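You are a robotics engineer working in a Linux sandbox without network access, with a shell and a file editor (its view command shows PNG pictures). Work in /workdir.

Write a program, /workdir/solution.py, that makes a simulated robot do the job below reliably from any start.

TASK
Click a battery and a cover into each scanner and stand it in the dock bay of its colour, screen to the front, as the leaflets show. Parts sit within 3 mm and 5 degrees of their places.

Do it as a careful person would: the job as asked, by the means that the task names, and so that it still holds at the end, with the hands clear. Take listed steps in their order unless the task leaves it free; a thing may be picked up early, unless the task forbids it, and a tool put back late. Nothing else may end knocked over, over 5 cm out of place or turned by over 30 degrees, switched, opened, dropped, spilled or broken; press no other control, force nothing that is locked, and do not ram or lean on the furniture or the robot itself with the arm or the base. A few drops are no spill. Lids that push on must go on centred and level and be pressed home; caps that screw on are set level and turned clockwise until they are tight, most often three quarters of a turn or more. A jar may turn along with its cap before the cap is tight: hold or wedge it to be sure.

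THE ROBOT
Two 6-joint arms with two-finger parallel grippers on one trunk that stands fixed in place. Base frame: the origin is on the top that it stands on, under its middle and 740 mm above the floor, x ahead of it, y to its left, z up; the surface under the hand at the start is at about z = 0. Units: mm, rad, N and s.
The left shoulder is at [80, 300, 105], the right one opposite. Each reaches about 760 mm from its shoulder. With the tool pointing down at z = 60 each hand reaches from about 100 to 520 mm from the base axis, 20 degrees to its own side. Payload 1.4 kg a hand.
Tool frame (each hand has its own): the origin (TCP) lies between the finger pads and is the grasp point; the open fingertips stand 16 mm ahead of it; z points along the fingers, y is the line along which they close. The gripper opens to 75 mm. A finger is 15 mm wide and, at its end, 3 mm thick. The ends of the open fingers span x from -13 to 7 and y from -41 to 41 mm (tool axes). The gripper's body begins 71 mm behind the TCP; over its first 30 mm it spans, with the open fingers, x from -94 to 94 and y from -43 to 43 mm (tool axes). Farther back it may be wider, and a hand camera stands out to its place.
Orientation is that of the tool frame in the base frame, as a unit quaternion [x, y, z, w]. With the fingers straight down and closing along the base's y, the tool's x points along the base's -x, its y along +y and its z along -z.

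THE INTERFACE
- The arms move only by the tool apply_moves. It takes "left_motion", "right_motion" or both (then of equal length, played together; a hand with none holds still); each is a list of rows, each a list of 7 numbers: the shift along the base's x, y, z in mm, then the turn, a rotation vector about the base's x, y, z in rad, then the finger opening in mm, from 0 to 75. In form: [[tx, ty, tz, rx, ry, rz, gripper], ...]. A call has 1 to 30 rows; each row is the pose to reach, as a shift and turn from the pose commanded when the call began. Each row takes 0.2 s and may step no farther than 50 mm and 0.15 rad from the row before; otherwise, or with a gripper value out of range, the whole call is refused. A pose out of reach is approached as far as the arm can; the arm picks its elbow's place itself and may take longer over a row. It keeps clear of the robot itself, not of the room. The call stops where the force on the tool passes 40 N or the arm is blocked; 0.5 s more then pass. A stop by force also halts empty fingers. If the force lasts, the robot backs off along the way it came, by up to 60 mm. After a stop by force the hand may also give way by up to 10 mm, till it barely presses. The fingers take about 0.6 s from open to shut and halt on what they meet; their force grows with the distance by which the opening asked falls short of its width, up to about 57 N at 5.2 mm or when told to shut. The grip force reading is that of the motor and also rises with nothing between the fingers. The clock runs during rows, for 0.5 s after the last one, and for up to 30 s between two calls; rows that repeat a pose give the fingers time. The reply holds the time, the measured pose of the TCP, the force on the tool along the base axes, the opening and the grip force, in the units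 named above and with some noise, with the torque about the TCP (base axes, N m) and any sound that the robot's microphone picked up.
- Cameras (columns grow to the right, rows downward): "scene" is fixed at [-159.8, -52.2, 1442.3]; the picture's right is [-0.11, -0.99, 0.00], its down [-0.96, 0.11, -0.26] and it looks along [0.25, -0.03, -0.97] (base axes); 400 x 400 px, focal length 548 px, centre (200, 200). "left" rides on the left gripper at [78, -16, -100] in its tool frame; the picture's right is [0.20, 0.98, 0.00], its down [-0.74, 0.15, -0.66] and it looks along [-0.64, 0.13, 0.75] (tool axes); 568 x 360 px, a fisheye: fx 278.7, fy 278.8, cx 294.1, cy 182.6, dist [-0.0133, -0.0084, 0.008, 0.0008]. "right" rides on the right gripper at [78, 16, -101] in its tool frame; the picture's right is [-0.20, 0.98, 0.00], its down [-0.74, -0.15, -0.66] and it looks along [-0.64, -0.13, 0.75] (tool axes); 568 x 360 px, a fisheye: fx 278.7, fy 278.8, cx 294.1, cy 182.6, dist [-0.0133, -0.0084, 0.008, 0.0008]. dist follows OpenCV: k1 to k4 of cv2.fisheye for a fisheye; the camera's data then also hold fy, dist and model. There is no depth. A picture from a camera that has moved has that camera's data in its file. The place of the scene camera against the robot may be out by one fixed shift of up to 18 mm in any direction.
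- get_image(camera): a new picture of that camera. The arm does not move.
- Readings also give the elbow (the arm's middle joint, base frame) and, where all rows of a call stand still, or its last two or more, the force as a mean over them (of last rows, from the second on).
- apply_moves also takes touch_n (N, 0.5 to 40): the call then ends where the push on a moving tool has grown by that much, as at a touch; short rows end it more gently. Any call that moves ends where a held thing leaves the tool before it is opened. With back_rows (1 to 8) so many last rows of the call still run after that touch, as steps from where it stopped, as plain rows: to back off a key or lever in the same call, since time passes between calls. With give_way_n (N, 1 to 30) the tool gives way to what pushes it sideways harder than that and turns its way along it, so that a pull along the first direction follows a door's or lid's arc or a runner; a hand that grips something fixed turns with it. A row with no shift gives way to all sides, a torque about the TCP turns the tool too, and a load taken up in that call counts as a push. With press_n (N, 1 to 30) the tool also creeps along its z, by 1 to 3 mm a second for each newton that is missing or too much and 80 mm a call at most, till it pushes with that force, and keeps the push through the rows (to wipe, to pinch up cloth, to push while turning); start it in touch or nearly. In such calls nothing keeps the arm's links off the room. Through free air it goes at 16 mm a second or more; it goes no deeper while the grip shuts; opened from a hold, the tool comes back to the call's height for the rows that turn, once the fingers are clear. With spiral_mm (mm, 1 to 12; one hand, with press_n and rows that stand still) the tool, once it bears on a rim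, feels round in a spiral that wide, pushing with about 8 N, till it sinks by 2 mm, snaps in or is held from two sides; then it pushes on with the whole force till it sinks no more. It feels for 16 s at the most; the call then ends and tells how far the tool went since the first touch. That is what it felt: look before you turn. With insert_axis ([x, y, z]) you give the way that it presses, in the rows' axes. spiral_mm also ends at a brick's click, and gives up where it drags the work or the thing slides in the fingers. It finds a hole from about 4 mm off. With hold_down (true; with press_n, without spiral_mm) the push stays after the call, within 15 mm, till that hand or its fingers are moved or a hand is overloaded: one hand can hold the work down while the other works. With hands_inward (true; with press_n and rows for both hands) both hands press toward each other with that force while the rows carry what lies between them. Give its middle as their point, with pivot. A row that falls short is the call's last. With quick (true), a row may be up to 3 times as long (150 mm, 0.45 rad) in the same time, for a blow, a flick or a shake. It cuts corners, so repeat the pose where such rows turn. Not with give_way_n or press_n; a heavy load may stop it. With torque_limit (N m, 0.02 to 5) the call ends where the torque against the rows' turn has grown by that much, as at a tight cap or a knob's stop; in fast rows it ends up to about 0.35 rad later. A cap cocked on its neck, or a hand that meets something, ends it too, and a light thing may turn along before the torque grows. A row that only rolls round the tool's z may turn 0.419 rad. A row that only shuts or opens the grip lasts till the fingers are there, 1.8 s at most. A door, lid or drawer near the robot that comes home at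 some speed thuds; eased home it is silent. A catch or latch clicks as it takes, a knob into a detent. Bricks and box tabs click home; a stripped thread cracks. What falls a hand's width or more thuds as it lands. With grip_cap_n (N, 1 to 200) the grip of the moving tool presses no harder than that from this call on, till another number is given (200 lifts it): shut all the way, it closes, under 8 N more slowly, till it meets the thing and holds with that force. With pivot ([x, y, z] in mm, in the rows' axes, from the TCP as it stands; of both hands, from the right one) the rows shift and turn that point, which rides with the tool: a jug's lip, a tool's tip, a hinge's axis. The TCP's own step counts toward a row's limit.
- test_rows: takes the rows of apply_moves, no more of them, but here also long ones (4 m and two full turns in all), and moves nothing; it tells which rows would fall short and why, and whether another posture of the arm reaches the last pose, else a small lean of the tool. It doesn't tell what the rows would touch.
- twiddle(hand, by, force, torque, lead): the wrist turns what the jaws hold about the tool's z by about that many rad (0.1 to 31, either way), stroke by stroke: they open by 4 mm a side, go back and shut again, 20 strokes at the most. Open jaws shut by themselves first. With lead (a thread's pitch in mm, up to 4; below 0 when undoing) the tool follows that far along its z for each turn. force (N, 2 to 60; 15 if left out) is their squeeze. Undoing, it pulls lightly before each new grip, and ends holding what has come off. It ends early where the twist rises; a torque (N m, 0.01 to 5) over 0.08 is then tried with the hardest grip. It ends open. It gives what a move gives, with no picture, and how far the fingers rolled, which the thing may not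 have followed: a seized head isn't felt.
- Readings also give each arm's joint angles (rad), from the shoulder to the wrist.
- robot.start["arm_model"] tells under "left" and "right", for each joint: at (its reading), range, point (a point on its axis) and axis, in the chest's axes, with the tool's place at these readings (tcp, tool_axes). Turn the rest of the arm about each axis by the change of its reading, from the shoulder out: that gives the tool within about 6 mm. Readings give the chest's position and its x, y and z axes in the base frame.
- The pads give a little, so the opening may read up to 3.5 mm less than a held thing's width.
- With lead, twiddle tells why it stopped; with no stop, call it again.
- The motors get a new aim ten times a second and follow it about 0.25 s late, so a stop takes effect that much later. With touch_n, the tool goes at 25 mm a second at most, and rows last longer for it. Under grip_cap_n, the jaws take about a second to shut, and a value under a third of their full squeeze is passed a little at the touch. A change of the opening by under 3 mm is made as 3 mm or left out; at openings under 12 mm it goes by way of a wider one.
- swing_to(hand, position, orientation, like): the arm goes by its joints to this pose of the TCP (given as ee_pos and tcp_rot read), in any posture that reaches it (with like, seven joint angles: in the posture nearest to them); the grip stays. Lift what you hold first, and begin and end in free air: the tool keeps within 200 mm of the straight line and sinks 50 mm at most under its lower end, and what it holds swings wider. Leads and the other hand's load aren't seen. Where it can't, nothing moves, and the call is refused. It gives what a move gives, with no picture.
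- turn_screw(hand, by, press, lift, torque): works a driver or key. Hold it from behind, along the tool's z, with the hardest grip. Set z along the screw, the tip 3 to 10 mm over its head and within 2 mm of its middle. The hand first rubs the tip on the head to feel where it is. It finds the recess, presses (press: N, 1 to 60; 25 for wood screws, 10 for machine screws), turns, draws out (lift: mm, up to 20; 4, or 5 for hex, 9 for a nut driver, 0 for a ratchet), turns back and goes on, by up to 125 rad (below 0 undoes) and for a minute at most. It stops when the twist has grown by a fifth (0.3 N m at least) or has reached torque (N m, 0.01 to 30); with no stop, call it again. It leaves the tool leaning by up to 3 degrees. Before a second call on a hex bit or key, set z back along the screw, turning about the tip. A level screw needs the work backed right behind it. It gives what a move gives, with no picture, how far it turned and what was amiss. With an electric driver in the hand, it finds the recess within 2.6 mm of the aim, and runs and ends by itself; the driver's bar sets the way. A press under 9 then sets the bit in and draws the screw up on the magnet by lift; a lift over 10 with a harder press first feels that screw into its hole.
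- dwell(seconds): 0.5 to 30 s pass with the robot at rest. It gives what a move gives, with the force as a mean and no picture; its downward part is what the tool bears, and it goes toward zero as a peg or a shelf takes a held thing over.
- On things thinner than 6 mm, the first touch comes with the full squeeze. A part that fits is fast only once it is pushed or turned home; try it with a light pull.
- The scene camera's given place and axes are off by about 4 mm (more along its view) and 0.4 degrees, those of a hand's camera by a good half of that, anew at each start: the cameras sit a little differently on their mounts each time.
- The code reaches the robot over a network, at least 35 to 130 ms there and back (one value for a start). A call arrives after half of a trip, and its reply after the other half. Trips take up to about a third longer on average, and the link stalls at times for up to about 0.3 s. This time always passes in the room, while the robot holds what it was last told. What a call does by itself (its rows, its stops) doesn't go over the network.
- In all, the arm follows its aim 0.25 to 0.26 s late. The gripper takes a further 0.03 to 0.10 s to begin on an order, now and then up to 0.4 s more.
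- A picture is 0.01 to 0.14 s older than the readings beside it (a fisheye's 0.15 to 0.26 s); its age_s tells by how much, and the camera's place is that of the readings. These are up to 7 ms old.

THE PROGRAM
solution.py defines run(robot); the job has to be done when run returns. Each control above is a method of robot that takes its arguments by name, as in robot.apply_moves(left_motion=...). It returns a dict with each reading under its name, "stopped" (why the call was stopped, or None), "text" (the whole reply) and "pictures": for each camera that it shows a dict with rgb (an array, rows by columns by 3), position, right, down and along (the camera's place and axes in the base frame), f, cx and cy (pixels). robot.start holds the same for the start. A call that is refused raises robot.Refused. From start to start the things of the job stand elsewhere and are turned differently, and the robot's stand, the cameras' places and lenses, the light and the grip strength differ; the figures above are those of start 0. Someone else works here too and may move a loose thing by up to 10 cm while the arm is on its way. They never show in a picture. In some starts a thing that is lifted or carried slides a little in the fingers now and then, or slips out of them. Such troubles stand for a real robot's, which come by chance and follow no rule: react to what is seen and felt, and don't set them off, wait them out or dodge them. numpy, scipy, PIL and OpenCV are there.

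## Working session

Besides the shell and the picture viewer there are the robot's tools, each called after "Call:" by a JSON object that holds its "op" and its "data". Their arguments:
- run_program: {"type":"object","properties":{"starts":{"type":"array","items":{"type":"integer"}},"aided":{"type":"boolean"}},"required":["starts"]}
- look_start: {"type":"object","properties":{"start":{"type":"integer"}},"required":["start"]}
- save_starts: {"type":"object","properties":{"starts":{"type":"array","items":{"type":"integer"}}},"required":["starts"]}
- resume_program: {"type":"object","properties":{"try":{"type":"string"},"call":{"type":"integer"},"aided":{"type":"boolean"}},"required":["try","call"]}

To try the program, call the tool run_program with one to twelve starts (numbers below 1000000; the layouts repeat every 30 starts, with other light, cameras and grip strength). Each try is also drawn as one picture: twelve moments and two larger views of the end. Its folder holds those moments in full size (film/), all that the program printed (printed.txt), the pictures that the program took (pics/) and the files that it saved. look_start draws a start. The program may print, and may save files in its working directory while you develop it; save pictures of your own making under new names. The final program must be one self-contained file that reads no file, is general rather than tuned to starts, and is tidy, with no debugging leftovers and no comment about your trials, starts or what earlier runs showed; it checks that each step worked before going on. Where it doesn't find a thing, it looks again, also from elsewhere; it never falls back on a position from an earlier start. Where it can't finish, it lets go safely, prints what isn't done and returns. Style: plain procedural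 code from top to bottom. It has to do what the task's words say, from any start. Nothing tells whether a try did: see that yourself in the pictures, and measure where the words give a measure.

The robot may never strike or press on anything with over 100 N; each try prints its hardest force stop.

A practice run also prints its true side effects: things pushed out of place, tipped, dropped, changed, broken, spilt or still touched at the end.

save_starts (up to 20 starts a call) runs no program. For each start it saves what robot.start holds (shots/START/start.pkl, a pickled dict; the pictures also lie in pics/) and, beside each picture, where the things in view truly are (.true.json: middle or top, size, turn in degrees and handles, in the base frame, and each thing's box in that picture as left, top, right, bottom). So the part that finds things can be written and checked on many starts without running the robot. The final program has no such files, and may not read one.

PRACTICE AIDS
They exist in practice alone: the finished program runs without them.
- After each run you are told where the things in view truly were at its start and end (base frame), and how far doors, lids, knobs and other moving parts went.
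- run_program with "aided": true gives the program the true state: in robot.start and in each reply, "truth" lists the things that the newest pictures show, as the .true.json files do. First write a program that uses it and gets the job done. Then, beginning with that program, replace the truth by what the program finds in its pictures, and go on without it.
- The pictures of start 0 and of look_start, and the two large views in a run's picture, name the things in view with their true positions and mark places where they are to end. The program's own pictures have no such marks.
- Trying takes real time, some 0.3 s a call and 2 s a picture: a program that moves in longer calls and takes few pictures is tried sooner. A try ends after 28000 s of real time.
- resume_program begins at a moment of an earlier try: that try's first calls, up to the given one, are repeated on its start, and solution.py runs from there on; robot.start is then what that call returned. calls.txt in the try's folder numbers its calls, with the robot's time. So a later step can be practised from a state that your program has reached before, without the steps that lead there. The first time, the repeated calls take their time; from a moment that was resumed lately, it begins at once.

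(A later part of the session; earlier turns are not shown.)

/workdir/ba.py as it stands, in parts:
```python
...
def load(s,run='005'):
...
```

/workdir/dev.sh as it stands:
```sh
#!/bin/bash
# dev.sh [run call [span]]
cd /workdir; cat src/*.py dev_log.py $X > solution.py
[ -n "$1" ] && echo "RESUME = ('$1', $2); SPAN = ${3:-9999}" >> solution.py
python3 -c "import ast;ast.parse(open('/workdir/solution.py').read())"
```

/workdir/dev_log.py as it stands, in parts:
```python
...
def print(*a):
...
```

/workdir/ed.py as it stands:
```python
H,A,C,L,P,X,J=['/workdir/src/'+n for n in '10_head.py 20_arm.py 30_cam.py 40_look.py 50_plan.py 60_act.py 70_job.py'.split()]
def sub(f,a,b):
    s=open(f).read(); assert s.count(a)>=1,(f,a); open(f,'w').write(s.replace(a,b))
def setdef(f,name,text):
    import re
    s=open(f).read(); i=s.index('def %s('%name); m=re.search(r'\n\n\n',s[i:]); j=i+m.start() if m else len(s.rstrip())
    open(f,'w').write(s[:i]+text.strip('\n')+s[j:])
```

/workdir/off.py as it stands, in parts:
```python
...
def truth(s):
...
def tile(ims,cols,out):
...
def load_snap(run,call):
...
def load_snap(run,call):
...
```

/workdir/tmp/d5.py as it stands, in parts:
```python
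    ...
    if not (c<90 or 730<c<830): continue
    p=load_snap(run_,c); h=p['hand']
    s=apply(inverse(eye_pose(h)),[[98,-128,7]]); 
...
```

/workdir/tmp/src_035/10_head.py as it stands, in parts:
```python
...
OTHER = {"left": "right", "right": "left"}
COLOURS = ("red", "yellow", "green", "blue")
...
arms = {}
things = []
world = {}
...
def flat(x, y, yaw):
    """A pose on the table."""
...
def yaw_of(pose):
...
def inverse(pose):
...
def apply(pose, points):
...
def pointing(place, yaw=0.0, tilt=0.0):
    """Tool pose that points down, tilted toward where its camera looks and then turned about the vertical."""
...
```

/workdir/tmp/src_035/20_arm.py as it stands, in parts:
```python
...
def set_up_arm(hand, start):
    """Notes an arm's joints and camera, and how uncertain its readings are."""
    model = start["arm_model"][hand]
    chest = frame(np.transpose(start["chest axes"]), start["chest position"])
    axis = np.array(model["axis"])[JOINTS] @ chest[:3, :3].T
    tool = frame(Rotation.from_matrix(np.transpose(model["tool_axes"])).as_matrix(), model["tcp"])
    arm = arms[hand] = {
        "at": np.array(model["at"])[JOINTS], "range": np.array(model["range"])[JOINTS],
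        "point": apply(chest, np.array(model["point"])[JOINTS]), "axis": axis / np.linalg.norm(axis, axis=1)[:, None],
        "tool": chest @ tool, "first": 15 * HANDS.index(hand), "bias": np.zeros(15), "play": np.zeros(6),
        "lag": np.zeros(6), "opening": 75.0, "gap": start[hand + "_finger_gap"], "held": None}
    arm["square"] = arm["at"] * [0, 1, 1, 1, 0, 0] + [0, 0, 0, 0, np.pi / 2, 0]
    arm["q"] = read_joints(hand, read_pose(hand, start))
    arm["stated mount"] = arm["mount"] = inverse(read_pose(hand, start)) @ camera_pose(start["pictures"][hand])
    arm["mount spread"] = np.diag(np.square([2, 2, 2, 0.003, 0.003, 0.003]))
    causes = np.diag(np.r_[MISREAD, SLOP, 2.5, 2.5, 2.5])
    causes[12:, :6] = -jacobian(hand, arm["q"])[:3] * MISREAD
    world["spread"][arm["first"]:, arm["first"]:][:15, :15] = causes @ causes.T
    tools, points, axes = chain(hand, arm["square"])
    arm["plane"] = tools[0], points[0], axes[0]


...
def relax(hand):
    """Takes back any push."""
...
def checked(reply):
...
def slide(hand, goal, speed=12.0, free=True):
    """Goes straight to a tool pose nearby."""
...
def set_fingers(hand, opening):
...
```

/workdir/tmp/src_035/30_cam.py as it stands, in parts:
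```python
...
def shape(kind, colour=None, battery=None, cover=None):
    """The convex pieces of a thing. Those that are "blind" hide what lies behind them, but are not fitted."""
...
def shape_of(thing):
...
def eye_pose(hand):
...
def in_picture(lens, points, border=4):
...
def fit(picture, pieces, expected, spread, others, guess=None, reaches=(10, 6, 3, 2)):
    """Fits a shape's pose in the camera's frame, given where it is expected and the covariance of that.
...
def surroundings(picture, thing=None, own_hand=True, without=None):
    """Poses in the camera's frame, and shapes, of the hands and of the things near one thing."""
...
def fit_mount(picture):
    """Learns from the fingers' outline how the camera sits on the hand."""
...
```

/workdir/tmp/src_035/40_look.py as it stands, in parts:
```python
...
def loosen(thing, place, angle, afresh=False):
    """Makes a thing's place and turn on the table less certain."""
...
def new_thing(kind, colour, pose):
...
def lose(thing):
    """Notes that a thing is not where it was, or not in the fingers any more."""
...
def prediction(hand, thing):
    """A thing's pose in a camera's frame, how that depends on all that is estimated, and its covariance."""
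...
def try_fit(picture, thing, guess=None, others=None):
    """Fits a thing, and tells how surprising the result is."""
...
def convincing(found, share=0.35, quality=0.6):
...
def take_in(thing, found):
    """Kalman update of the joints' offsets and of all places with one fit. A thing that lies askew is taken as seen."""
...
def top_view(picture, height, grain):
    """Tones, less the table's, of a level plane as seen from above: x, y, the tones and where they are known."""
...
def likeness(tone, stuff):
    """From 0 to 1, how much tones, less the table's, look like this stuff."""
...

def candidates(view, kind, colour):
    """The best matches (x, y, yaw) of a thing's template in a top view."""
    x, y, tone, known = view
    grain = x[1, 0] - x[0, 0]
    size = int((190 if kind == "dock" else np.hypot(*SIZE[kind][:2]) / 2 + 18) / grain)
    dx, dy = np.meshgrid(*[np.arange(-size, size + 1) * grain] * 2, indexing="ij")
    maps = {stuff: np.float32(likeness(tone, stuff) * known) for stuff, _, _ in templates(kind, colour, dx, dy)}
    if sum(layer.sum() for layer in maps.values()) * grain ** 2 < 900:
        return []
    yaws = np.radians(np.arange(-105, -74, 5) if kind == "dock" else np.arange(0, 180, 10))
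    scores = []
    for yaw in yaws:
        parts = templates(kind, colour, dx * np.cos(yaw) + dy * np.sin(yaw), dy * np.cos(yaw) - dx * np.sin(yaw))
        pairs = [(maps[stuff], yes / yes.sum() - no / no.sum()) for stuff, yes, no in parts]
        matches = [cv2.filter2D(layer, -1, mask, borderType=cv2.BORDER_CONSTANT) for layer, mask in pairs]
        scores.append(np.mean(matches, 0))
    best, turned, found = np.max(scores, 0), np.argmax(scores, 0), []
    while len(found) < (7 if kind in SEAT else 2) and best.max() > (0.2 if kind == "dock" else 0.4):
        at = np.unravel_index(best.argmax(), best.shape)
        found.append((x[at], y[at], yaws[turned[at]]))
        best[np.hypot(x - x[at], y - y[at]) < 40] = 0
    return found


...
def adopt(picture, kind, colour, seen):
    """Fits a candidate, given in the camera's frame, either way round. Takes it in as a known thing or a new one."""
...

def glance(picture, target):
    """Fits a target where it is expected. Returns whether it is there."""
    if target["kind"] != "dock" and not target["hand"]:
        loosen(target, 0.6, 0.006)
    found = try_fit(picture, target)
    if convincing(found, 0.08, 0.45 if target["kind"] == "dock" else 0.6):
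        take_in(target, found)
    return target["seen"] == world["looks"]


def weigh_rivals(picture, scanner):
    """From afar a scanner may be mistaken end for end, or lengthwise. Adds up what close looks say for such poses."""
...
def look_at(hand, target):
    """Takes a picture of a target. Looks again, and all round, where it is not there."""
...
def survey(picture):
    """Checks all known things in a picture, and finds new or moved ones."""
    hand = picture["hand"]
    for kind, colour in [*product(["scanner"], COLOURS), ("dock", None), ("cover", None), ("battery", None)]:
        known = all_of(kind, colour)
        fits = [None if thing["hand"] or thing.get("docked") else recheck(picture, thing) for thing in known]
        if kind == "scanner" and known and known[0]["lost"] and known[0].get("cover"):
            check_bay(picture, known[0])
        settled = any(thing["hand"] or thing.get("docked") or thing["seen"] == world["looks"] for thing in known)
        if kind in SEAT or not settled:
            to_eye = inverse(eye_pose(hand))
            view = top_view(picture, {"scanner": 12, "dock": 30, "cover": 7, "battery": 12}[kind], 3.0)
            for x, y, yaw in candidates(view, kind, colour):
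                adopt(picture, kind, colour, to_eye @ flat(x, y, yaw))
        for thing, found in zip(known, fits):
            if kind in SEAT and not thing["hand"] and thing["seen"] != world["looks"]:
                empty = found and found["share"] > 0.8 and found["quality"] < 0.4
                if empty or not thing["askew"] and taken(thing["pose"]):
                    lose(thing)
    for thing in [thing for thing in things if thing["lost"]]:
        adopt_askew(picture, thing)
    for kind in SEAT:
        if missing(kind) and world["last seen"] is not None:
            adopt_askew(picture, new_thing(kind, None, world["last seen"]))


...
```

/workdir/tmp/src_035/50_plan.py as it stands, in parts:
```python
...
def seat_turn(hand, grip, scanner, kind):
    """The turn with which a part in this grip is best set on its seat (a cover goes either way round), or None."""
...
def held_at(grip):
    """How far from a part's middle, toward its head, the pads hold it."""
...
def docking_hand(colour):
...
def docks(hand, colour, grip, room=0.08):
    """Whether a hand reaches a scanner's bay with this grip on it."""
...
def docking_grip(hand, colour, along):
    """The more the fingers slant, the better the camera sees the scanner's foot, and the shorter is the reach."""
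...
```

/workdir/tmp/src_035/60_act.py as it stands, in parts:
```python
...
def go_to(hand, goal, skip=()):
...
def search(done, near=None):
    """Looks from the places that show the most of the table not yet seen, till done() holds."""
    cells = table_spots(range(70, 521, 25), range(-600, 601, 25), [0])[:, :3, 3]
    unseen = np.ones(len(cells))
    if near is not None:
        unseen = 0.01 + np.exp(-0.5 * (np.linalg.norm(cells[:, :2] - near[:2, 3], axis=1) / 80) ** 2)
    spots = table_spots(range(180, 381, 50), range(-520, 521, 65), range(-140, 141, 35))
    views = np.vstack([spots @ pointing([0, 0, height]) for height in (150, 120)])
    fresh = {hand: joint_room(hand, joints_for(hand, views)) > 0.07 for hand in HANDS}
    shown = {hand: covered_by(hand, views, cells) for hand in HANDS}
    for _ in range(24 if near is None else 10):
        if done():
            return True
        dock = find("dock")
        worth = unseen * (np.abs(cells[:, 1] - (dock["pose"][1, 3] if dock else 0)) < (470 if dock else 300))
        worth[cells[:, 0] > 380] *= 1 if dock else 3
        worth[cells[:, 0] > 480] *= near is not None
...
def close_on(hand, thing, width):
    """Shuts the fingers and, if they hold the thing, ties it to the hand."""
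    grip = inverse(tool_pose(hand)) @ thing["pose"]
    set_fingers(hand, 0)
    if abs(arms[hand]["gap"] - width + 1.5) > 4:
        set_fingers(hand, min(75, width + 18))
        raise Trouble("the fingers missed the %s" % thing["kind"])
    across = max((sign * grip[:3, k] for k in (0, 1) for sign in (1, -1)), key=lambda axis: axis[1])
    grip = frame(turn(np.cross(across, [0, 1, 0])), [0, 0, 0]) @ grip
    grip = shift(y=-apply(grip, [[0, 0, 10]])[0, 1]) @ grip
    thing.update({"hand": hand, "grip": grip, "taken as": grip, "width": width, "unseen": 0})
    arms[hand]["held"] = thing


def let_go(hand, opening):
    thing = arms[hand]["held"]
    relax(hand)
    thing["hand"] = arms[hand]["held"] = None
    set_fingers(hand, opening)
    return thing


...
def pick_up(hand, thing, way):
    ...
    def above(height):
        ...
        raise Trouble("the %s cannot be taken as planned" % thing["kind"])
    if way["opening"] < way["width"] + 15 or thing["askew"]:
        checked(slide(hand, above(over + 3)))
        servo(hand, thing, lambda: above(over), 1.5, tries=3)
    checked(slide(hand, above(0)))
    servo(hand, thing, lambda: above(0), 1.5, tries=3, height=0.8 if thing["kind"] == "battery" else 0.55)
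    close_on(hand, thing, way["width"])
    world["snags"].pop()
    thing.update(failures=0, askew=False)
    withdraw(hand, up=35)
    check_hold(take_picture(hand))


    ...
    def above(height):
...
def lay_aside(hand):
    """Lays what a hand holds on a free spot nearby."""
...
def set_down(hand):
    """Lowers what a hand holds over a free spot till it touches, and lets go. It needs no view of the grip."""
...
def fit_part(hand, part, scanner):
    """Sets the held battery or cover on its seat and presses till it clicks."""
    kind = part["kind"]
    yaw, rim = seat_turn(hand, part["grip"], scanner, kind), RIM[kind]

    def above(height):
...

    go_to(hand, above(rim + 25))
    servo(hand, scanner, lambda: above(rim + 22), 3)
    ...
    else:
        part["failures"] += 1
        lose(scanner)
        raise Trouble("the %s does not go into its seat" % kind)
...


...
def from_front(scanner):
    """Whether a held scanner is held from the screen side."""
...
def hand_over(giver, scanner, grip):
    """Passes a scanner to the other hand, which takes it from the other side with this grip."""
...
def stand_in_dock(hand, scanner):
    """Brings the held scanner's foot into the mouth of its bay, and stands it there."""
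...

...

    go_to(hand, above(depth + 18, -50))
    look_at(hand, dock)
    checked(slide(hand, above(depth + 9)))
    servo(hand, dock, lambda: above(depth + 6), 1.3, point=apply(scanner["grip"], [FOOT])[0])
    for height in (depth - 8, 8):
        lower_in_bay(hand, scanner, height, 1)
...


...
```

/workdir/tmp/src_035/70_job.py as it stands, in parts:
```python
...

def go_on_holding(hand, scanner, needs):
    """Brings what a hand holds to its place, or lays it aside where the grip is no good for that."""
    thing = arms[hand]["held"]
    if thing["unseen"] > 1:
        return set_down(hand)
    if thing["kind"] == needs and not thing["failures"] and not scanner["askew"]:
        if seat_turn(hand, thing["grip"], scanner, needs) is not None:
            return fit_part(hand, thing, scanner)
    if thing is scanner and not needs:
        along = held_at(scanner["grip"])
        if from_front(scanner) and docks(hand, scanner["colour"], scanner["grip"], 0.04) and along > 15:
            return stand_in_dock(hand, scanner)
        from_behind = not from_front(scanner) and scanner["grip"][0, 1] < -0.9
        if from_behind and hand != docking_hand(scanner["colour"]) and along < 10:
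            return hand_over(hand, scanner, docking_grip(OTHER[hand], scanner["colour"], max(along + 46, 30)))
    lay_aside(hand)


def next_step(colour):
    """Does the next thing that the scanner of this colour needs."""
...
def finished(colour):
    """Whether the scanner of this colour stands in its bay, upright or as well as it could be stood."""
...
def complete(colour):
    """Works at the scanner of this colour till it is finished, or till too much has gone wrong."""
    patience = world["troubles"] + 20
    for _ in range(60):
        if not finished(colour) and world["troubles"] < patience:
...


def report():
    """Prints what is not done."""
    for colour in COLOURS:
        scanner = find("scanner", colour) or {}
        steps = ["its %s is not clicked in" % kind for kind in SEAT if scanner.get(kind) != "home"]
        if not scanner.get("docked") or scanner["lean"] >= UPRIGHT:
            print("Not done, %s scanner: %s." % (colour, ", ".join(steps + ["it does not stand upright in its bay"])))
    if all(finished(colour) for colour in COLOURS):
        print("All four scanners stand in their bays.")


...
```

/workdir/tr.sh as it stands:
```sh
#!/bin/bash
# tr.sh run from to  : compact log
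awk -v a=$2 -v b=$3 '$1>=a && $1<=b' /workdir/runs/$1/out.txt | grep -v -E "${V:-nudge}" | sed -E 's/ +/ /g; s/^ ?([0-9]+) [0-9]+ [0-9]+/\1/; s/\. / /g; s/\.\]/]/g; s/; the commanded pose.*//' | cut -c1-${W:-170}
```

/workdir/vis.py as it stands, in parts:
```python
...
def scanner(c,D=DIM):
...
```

View /workdir/tmp/a.png

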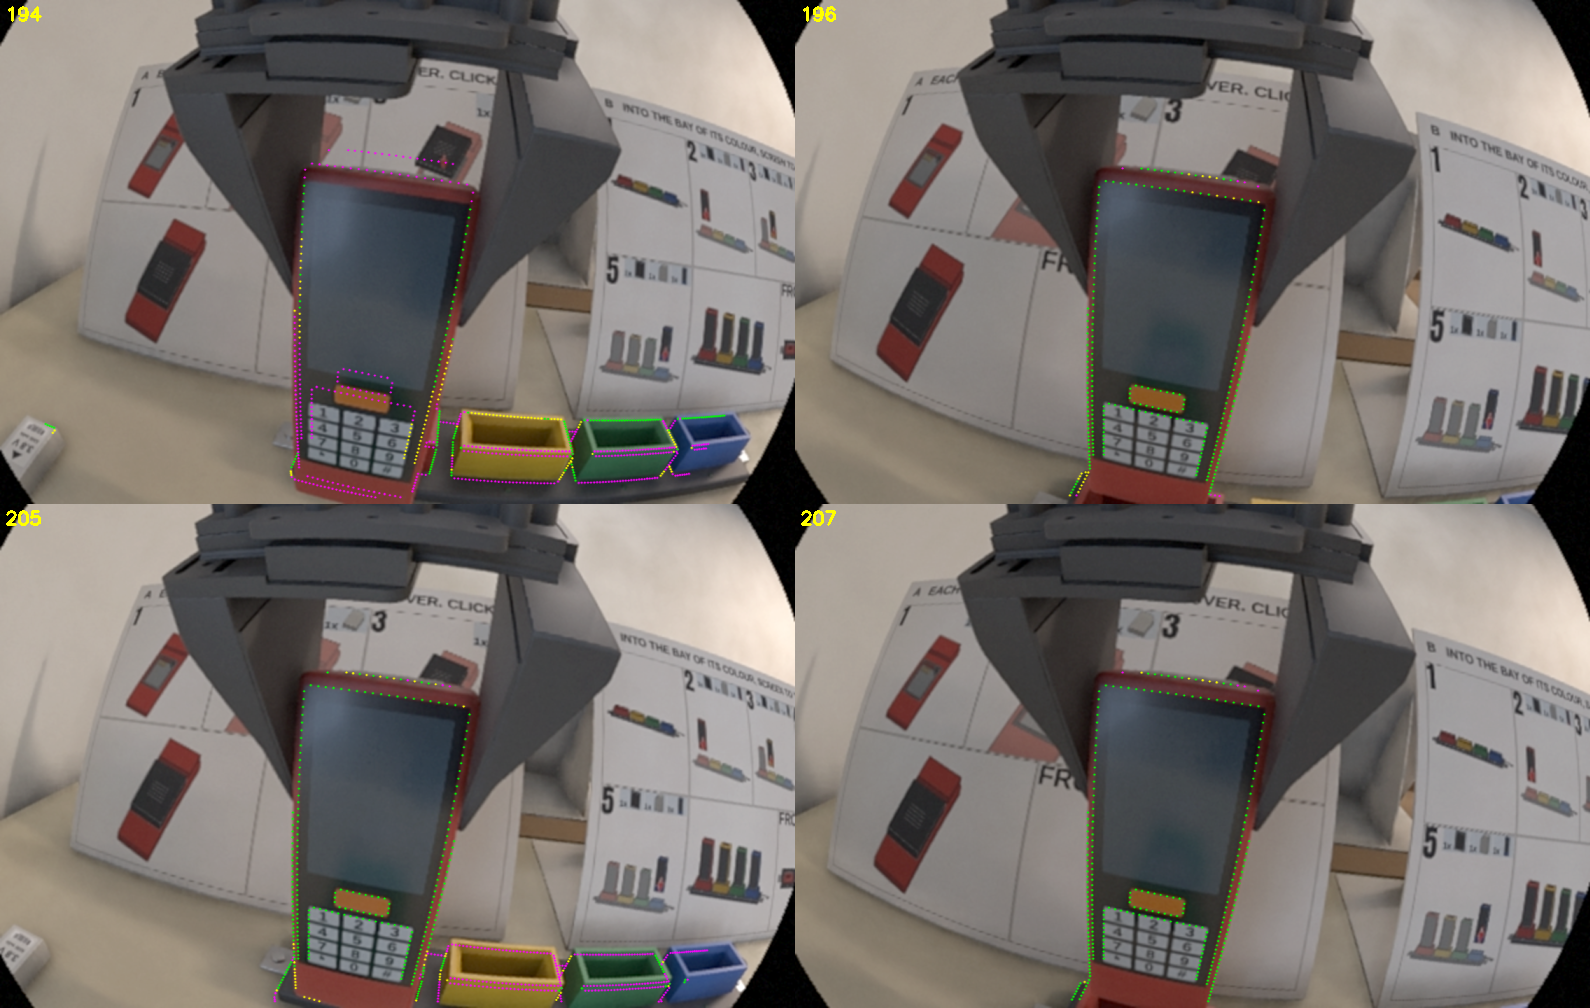

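```bash
cd /workdir && sed -i "s/h=p\['hand'\]$/h=p['hand']; world['lens']={h:p}/" tmp/d5.py && python3 tmp/d5.py
```

```text
12 right [448.  70.] 292.0 covered True cand [[ 115.  -152.2    2.8]] q 1.00 s 1.00
43 right [127. 116.] 330.0 covered True cand [[  85.  -118.2    2.8]
 [ 121.  -136.2    2.6]] q 1.00 s 1.00
52 left [ 88. 176.] 422.0 covered False cand [[ 106.  -137.7    2.6]] q 1.00 s 1.00
64 right [80. 64.] 334.0 covered False cand [[ 115.  -138.2    2.8]
 [  79.  -120.2    2.6]] q 1.00 s 0.94
67 left [189. 246.] 448.0 covered False cand [] q 1.00 s 0.27
748 right [110.  66.] 310.0 covered True cand [[  88.  -120.4    2.6]
 [ 127.  -138.4    2.8]] q 1.00 s 1.00
757 left [ 91. 178.] 423.0 covered False cand [[ 109.  -132.5    2.6]] q 1.00 s 1.00
763 left [ 90. 144.] 374.0 covered True cand [[  88.  -122.1    2.8]] q 1.00 s 1.00
769 right [409. 173.] 344.0 covered False cand [[ 106.  -150.     1.2]] q 1.00 s 0.46
775 right [443.  74.] 293.0 covered True cand [[ 115.  -143.5    2.6]
 [  82.  -119.5    2.4]] q 1.00 s 1.00
790 left [176. 221.] 401.0 covered False cand [] q 0.00 s 0.00
827 left [ 90. 208.] 474.0 covered False cand [[ 100.  -117.4    1.4]] q 1.00 s 0.75
```

View /workdir/tmp/a.png

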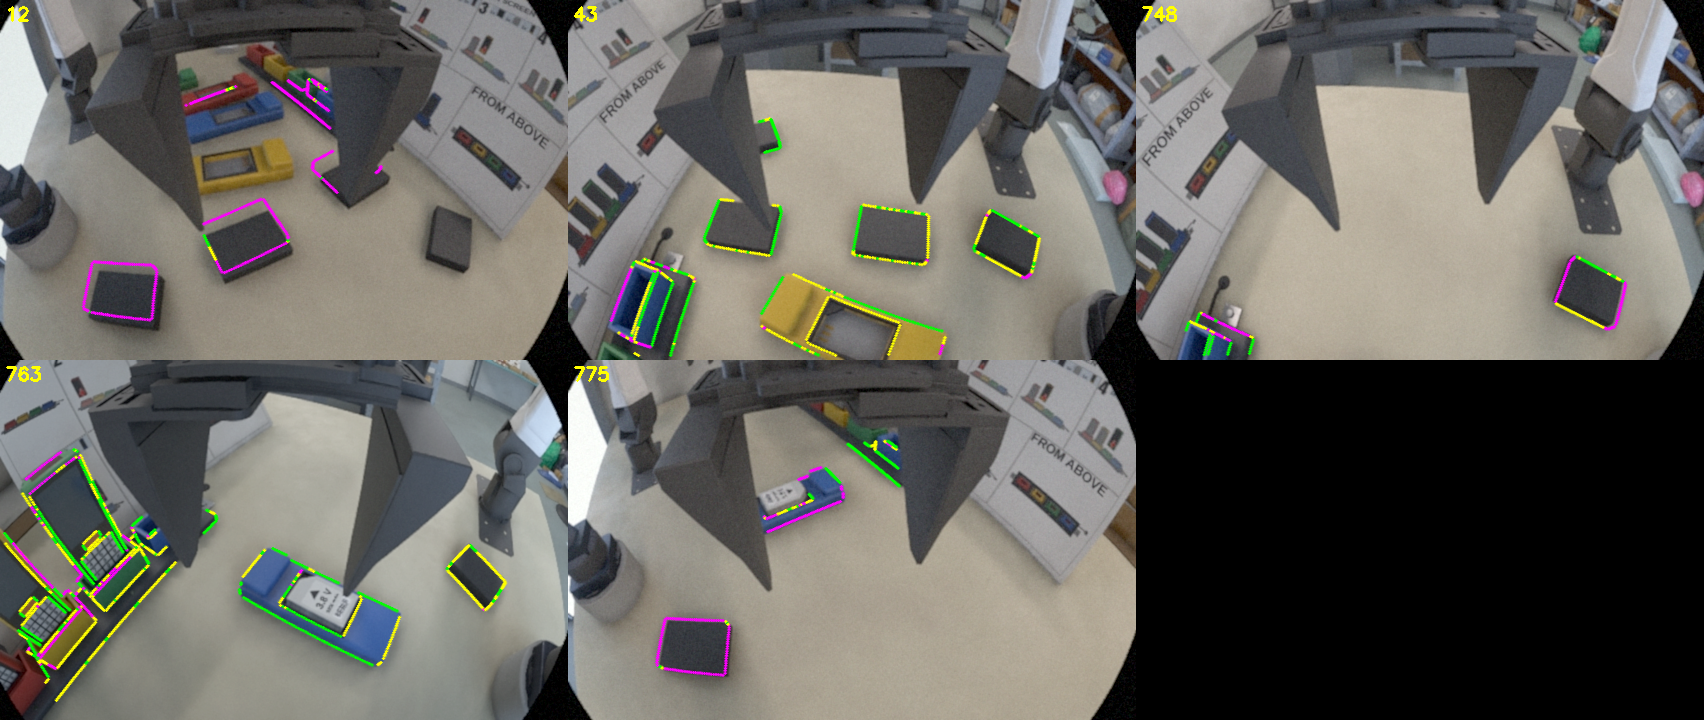

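```bash
cd /workdir && cat > tmp/d6.py <<'EOF'
exec(open('/workdir/off.py').read())
ims=[]
for c in (43,748,775):
    p=load_snap('035_start119',c)
    x,y,tone,known=view=top_view(p,7,3.0)
    like=likeness(tone,'black')*known
    i,j=int((98+20)/3),int((-128-y[0,0])/3)
    print(c,tone[i,j],np.round(candidates(view,'cover',None),1).tolist())
    im=np.dstack([like,like,np.maximum(like,~known*0.4)])[max(i-40,0):i+80,j-60:j+60]
    ims.append(cv2.resize((255*im).astype(np.uint8),(480,480),interpolation=cv2.INTER_NEAREST))
tile(ims,3,'/workdir/tmp/a.png')
EOF
python3 tmp/d6.py
```

```text
43 [-1.2  -0.2   0.33] [[232.0, -124.2, 1.4], [67.0, -223.2, 1.6], [259.0, -25.2, 1.6], [397.0, -100.2, 0.9], [85.0, -118.2, 2.8], [121.0, -136.2, 2.6], [19.0, -361.2, 1.6]]
748 [-1.34 -0.16  0.41] [[70.0, -225.4, 1.6], [10.0, -423.4, 1.4], [88.0, -120.4, 2.6], [487.0, -54.4, 2.8], [127.0, -138.4, 2.8], [76.0, -357.4, 0.0], [70.0, -267.4, 1.6]]
775 [-1.23 -0.25  0.47] [[115.0, -143.5, 2.6], [82.0, -119.5, 2.4], [421.0, 48.5, 3.0], [4.0, 42.5, 0.3], [421.0, 3.5, 2.8], [19.0, 3.5, 1.6], [22.0, -38.5, 1.7]]
```

View /workdir/tmp/a.png

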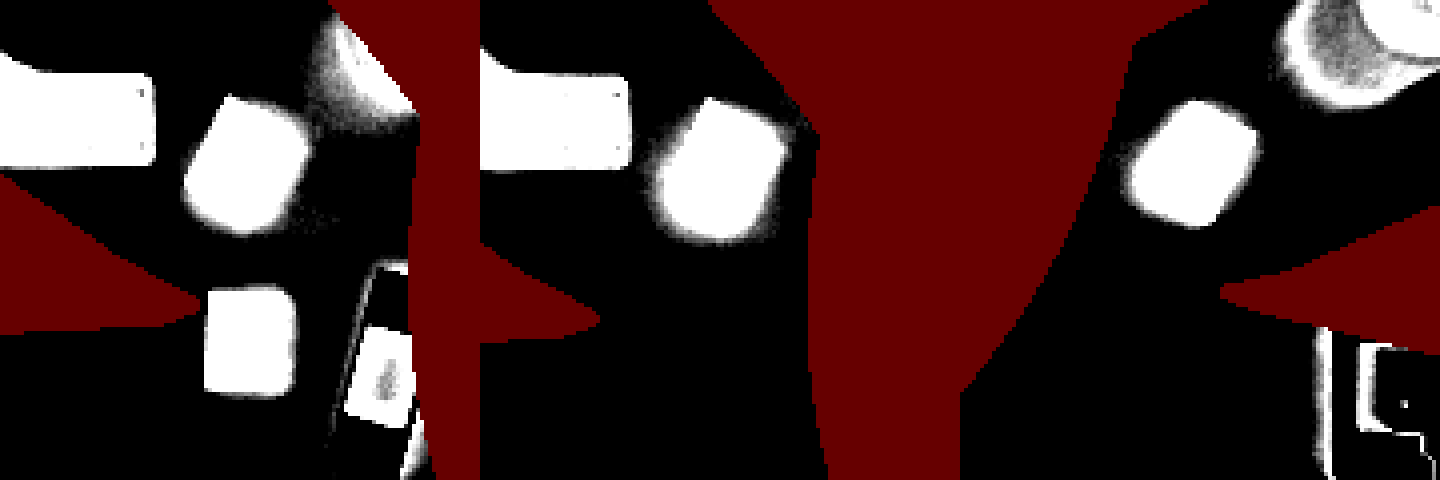

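```bash
cd /workdir && cat > tmp/rec.py <<'EOF'
exec(open('/workdir/off.py').read())
import os,re
rows=[]
for d in sys.argv[2:]:
    run_=os.path.basename(d); s=int(run_.split('start')[1]); T=truth(s)
    if s==119: T.append(('cover',np.array([98,-128,7]),-117)) if not any(abs(t[1][0]-98)<2 for t in T) else 0
    for line in open(f'/workdir/runs/{run_}/out.txt'):
        if 'pick_up' in line: break
        if 'survey' not in line: continue
        c=int(line.split()[0]); p=load_snap(run_,c); h=p['hand']; fit_mount(p); things[:]=[t for t in things if t['kind'] in('dock','scanner')]
        for kind,hh in (('cover',7),('battery',12)):
            view=top_view(p,hh,3.0); x,y,tone,known=view; refs=[]
            for k,pos,yaw in T:
                if k!=kind: continue
                t=new_thing(kind,None,flat(*pos[:2],np.radians(yaw))); loosen(t,2,0.02,True)
                if not in_picture(p,apply(inverse(eye_pose(h)),[pos]))[0]: continue
                f=fit(p,shape_of(t),*prediction(h,t)[::2],surroundings(p,t),reaches=(20,14,10,6,3,2))
                if f['quality']>0.85 and f['share']>0.9 and np.linalg.norm(f['pose'][:3,3])<400: refs.append(eye_pose(h)@f['pose'])
            if not refs: continue
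            sets=[candidates((x,y,tone+[dz,0,0],known),kind,None) for dz in ((0,0.2,0.35,0.5) if kind=='cover' else (0,))]
            for r in refs:
                e=eye_pose(h)[:3,3]; m=apply(r,[[0,0,hh]])[0]; m=e+(m-e)*(hh-e[2])/(m[2]-e[2])
                i,j=int((m[0]+20)/3),int((m[1]-y[0,0])/3)
                ok=[any(np.hypot(cx-m[0],cy-m[1])<9 and abs(np.sin(cw-yaw_of(r)))<0.3 for cx,cy,cw in cs) for cs in sets]
                rows.append((kind,s,c,np.median(tone[i-3:i+4,j-3:j+4,0]),ok))
pickle.dump(rows,open(sys.argv[1],'wb'))
EOF
(python3 tmp/rec.py tmp/r1.pkl runs/035_* runs/032_start7* &  python3 tmp/rec.py tmp/r2.pkl runs/034_* runs/031_*; wait); python3 - <<'EOF'
import pickle,numpy as np
R=pickle.load(open('/workdir/tmp/r1.pkl','rb'))+pickle.load(open('/workdir/tmp/r2.pkl','rb'))
for k in ('cover','battery'):
    r=[x for x in R if x[0]==k]; ok=np.array([x[4] for x in r]); print(k,len(r),ok.mean(0).round(3),[(ok[:,0]|ok[:,i]).mean().round(3) for i in range(ok.shape[1])],np.percentile([x[3] for x in r],[0,2,10,50,90]).round(2))
    print([(x[1],x[2]) for x in r if not any(x[4])][:30])
EOF
```

```text
cover 271 [0.945 0.974 0.908 0.52 ] [np.float64(0.945), np.float64(0.993), np.float64(0.989), np.float64(0.978)] [-1.24 -1.15 -1.06 -0.88 -0.72]
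[(113, 22), (60, 12)]
battery 305 [0.931] [np.float64(0.931)] [-0.12  0.02  0.07  0.16  0.23]
[(117, 12), (119, 3), (120, 21), (120, 56), (122, 12), (122, 21), (124, 26), (71, 18), (71, 28), (74, 6), (100, 6), (101, 18), (104, 6), (106, 6), (106, 23), (106, 36), (113, 6), (60, 37), (60, 57), (62, 12), (66, 3)]
```

```bash
cd /workdir && python3 - <<'EOF'
exec(open('ed.py').read())
sub(L,'''def candidates(view, kind, colour):
    """The best matches (x, y, yaw) of a thing's template in a top view."""
    x, y, tone, known = view
    grain = x[1, 0] - x[0, 0]
''','''def candidates(view, kind, colour, lighter):
    """The best matches (x, y, yaw) of a thing's template in a top view. Made lighter, it shows no shadow as black."""
    x, y, tone, known = view
    tone, grain = tone + [lighter, 0, 0], x[1, 0] - x[0, 0]
''')
sub(L,'''            for x, y, yaw in candidates(view, kind, colour):
                adopt(picture, kind, colour, to_eye @ flat(x, y, yaw))
''','''            for lighter in (0, 0.3) if kind == "cover" else (0,):
                for x, y, yaw in candidates(view, kind, colour, lighter):
                    adopt(picture, kind, colour, to_eye @ flat(x, y, yaw))
''')
setdef(L,'glance','''
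def glance(picture, target):
    """Fits a target where it is expected. Returns whether it is there. The dock is fixed, and may be out of view."""
    fixed = target["kind"] == "dock"
    if not fixed and not target["hand"]:
        loosen(target, 0.6, 0.006)
    found = try_fit(picture, target)
    if convincing(found, 0.08, 0.45 if fixed else 0.6):
        take_in(target, found)
    return target["seen"] == world["looks"] or fixed and found["share"] <= 0.08
''')
sub(X,'''    go_to(hand, above(depth + 18, -50))
    look_at(hand, dock)
    checked(slide(hand, above(depth + 9)))
''','''    go_to(hand, above(depth + 18, -50))
    for height, back in ((9, -25), (8, -12), (7, 0)):
        look_at(hand, dock)
        checked(slide(hand, above(depth + height, back)))
''')
sub(X,'''    views = np.vstack([spots @ pointing([0, 0, height]) for height in (150, 120)])
''','''    views = np.vstack([spots @ pointing([0, 0, height], world["looks"] % 6 / 10) for height in (150, 120)])
''')
sub(X,'''"width": width, "unseen": 0})''','''"width": width, "unseen": 0, "failures": 0})''')
sub(X,'''    thing.update(failures=0, askew=False)
    withdraw''','''    thing["askew"] = False
    withdraw''')
sub(X,'''        part["failures"] += 1
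        lose(scanner)''','''        part["failures"] += 2
        lose(scanner)''')
setdef(J,'go_on_holding','''
def go_on_holding(hand, scanner, needs):
    """Brings what a hand holds to its place. Lays it aside where the grip is no good for that, or has often failed."""
    thing = arms[hand]["held"]
    if thing["unseen"] > 1 or thing["failures"] > 6:
        return set_down(hand)
    if thing["failures"] > 2:
        return lay_aside(hand)
    if thing["kind"] == needs and not scanner["askew"] and seat_turn(hand, thing["grip"], scanner, needs) is not None:
        return fit_part(hand, thing, scanner)
    if thing is scanner and not needs:
        along = held_at(scanner["grip"])
        if from_front(scanner) and docks(hand, scanner["colour"], scanner["grip"], 0.04) and along > 15:
            return stand_in_dock(hand, scanner)
        from_behind = not from_front(scanner) and scanner["grip"][0, 1] < -0.9
        if from_behind and hand != docking_hand(scanner["colour"]) and along < 10:
            return hand_over(hand, scanner, docking_grip(OTHER[hand], scanner["colour"], max(along + 46, 30)))
    lay_aside(hand)
''')
sub(J,'''        arm = arms[hand]
        relax(hand)
''','''        arm = arms[hand]
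        if arm["held"]:
            arm["held"]["failures"] += 1
        relax(hand)
''')
sub(X,'''    thing["hand"] = arms[hand]["held"] = None
    set_fingers(hand, opening)''','''    thing.update(hand=None, failures=0)
    arms[hand]["held"] = None
    set_fingers(hand, opening)''')
sub(J,'''    patience = world["troubles"] + 20
    for _ in range(60):''','''    patience = world["troubles"] + 30
    for _ in range(80):''')
sub(J,'''    for colour in COLOURS:
        complete(colour)
    for colour in COLOURS:
''','''    for colour in COLOURS:
        complete(colour)
        if not finished(colour):
            print("The %s scanner is left for later, out of the leaflet's order." % colour)
    for colour in COLOURS:
''')
EOF
awk 'length>120' src/*.py; sed -i "s/candidates(view,'cover',None)/candidates(view,'cover',None,0.3)/" tmp/d5.py; python3 tmp/d5.py | grep -v "^ \["; V='nudge|look|hold|servo|go_to' W=230 ./tr.sh 035_start122 78 125;  V='xx' W=200 ./tr.sh 035_start122 370 392
```

```text
12 right [448.  70.] 292.0 covered True cand [[ 100.  -143.2    1. ]] q 1.00 s 1.00
43 right [127. 116.] 330.0 covered True cand [[ 100.  -130.2    1.2]] q 1.00 s 1.00
52 left [ 88. 176.] 422.0 covered False cand [[ 100.  -131.7    1. ]] q 1.00 s 1.00
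64 right [80. 64.] 334.0 covered False cand [[ 100.  -132.2    1. ]] q 1.00 s 0.94
67 left [189. 246.] 448.0 covered False cand [] q 1.00 s 0.27
748 right [110.  66.] 310.0 covered True cand [[ 103.  -132.4    1. ]] q 1.00 s 1.00
757 left [ 91. 178.] 423.0 covered False cand [[ 100.  -126.5    1. ]] q 1.00 s 1.00
763 left [ 90. 144.] 374.0 covered True cand [[  97.  -131.1    1.2]] q 1.00 s 1.00
769 right [409. 173.] 344.0 covered False cand [[ 106. -141.    1.]] q 1.00 s 0.46
775 right [443.  74.] 293.0 covered True cand [[ 100.  -131.5    1. ]] q 1.00 s 1.00
790 left [176. 221.] 401.0 covered False cand [] q 0.00 s 0.00
827 left [ 90. 208.] 474.0 covered False cand [[ 100.  -120.4    1.4]] q 1.00 s 0.75
78 ASKEW battery None [256 -54 31] [-88 -1 -14] b(259,-49,26 -87/12) c(161,-327,7 -95/0) b(183,226,9 -116/0) c(151,-419,7 -121/0) b(455,185,9 -86/0) c(266,-356,7 -80/0) b(445,247,9 -110/0) c(348,-465,7 -31/0)
78 survey left 12 -> 13 DrbyBB missing 0
78 take_up battery[256 -56]
78 pick_up left battery[256 -56] way0.0
82 survey left 13 -> 13 DrgbyB missing 0
100 close_on left battery[260 -55] 36
103 fit_part left battery[258 -52] redscanner[261 -57]
109 survey left 13 -> 13 gbyB missing 0
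109 TROUBLE the scanner is not where it was
109 truth s(260,-54,42 -87/12) s(322,-273,14 -96/0) s(274,42,14 -82/0) s(318,-186,14 -90/0) b(260,-55,54 -87/2) c(161,-327,7 -95/0) b(183,226,9 -116/0) c(151,-419,7 -121/0) b(455,185,9 -86/0) c(266,-356,7 -80/0) b(445,247,9 -110/0
109 recover
111 search fn [261 -56 0]
114 survey left 13 -> 13 DgbyB missing 1
114 park left
119 survey right 13 -> 13 DgB missing 1
122 survey right 13 -> 13 Dgby missing 1
125 survey right 13 -> 13 gB missing 1
375 nudge 1.2 -> 1.4 in 6
376 hold True 0.95 gap 35.0 change [-0 0 -0.1 -0.1 -0 -0 ]
376 look yellowscanner[259 -60] q1.00 s0.52 change [ 1.3 0.5 0.4 0 -0.2 1 ] REL [ 0.3 0.5 13.9 -0 -1 -0.3] F [-1.4 3.7 -1.7]
382 nudge 0.8 -> 1.7 in 6
383 hold True 0.96 gap 35.0 change [ 0 -0 0.1 0.1 0 0 ]
383 look yellowscanner[259 -60] q0.93 s0.54 change [ 0.8 0.1 0.8 -0 -0.1 0.3] REL [ 0.8 0.6 10.8 0.1 -0.9 0.1] F [ 3.2 -4 -0.6]
389 nudge 1.1 -> 5.8 in 6
389 TROUBLE the left hand does not get to its place
389 truth s(460,18,87 90/90) s(260,-60,14 -89/0) s(274,42,14 -82/0) s(318,-186,14 -90/0) b(465,18,87 90/90) c(161,-327,7 -95/0) b(264,-65,33 -88/2) c(151,-419,7 -121/0) b(455,185,9 -86/0) c(266,-356,7
389 recover
392 fit_part left battery[267 -70] yellowscanner[259 -60]
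392 go_to left [261 -60 74]
392 park right
```

```bash
cd /workdir && ./dev.sh 035_start117 194 50
```

```text
(no output)
```

Call:
{"op": "resume_program", "data": {"try": "035_start117", "call": 194, "aided": true}}

```text
start 117: the program ran to its end; ended at 287 s after 65 calls; force stops 0; side effects: scan battery0 is still touched; picture: runs/036_start117/film.png
truly, at the start (base frame, mm): parcel scanner middle [318.0, -63.0, 14.0], turned -94.0 degrees; parcel scanner middle [316.0, -265.0, 14.0], turned -78.0 degrees; parcel scanner middle [260.0, 38.0, 14.0], turned -94.0 degrees; parcel scanner middle [316.0, -167.0, 14.0], turned -93.0 degrees; scanner battery middle [128.0, 48.0, 9.0], turned -57.0 degrees; battery cover middle [176.0, -238.0, 7.0], turned -105.0 degrees; scanner battery middle [268.0, 135.0, 9.0], turned -102.0 degrees; battery cover middle [232.0, -444.0, 7.0], turned -69.0 degrees; scanner battery middle [401.0, 130.0, 9.0], turned -93.0 degrees; battery cover middle [336.0, -358.0, 7.0], turned -89.0 degrees; scanner battery middle [339.0, 248.0, 9.0], turned 100.0 degrees; battery cover middle [338.0, -444.0, 7.0], turned -52.0 degrees; leaflet middle [604.0, -347.0, 133.0], turned -90.0 degrees; leaflet middle [595.0, 135.0, 133.0], turned -86.0 degrees; trial parcel middle [795.0, -452.0, 23.0], turned 83.0 degrees
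truly, at the end (base frame, mm): parcel scanner middle [461.0, 18.0, 87.0], turned 90.0 degrees; parcel scanner middle [260.0, -61.0, 14.0], turned -89.0 degrees; parcel scanner middle [260.0, 38.0, 14.0], turned -94.0 degrees; parcel scanner middle [316.0, -167.0, 14.0], turned -93.0 degrees; scanner battery middle [128.0, 48.0, 45.0], turned -57.0 degrees; battery cover middle [472.0, 18.0, 87.0], turned 90.0 degrees; scanner battery middle [268.0, 135.0, 9.0], turned -102.0 degrees; battery cover middle [232.0, -444.0, 7.0], turned -69.0 degrees; battery cover middle [336.0, -358.0, 7.0], turned -89.0 degrees; battery cover middle [338.0, -444.0, 7.0], turned -52.0 degrees; leaflet middle [604.0, -347.0, 133.0], turned -90.0 degrees
DEV ABORT
```

```bash
cd /workdir && V='hold' W=170 ./tr.sh 036_start117 194 226; ./dev.sh
```

```text
195 stand_in_dock left redscanner[388 19]
195 go_to left [402 18 178]
198 look dock[ 455 -113] q0.89 s0.41 change [ 1.4 2.8 2.6 0.3 -0.4 0.2] REL [ 2.5 36 -53.1 1 0.1 1 ] F [ 4 -3 -0.1]
200 look dock[ 455 -113] q0.67 s0.15 change [-1.2 -2 -2.3 -0.3 0.2 0 ] REL [ -1.5 43.3 -21.6 -1.1 0.2 -0.8] F [-3.2 3.1 -5.1]
202 look dock[ 455 -113] q0.71 s0.15 change [-0.4 0.2 -0 -0 0 0.1] REL [ 0.4 35.3 -11.8 0.2 -0.2 -0.1] F [-4.5 3.6 -6.1]
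203 servo left dock[ 455 -113] fn 1.3
204 look dock[ 455 -113] q0.88 s0.06 change [-0 0 0 -0 0 -0] REL [ 0.1 34.6 -0.7 -0.1 0.1 -0.1] F [-4.8 3.7 -5.7]
206 look dock[ 455 -113] q0.75 s0.14 change [-0.2 -0.2 -0.5 -0.1 -0 0.1] REL [-0.3 20.4 2.4 -0 -0.1 0.1] F [ 1.7 -2.2 -0.3]
209 look dock[ 455 -113] q0.65 s0.22 change [-0 -0.8 -0.4 -0.1 -0 0.1] REL [-0.3 4.1 2.8 0.3 -0.2 0.4] F [ 3.4 -2.7 0.1]
209 stand_upright left redscanner[450 17] 2.3
212 look dock[ 455 -113] q0.66 s0.23 change [ 1.3 -0.9 0.5 -0.1 -0.2 0 ] REL [-0.4 1 4.5 -5.5 0.1 0.1] F [ 4 -2.9 3.2]
215 look dock[ 455 -113] q0.64 s0.22 change [-0.6 -0.1 -0.2 -0.1 -0 0.2] REL [-1 0.2 4.5 -0.5 -0.2 -0.1] F [-4.6 4 -3.4]
216 let_go left 67
219 BAY red True q0.84 s0.83 [-0.8 0.6 2.5 -0.6 -0.7 -0.1] [(461.0, 90)]
219 bring_to_middle yellowscanner[ 314 -265]
219 move yellowscanner[ 314 -265] arr arr
219 pick_up right yellowscanner[ 314 -265] way0.4
219 go_to right [ 301 -268 63]
223 survey right 11 -> 11 DybCCC missing 0
223 servo right yellowscanner[ 314 -265] fn 3
224 look yellowscanner[ 314 -265] q1.00 s1.00 change [-0.1 0.1 0.1 0 -0 -0 ] 
226 servo right yellowscanner[ 314 -265] fn 1.5
```

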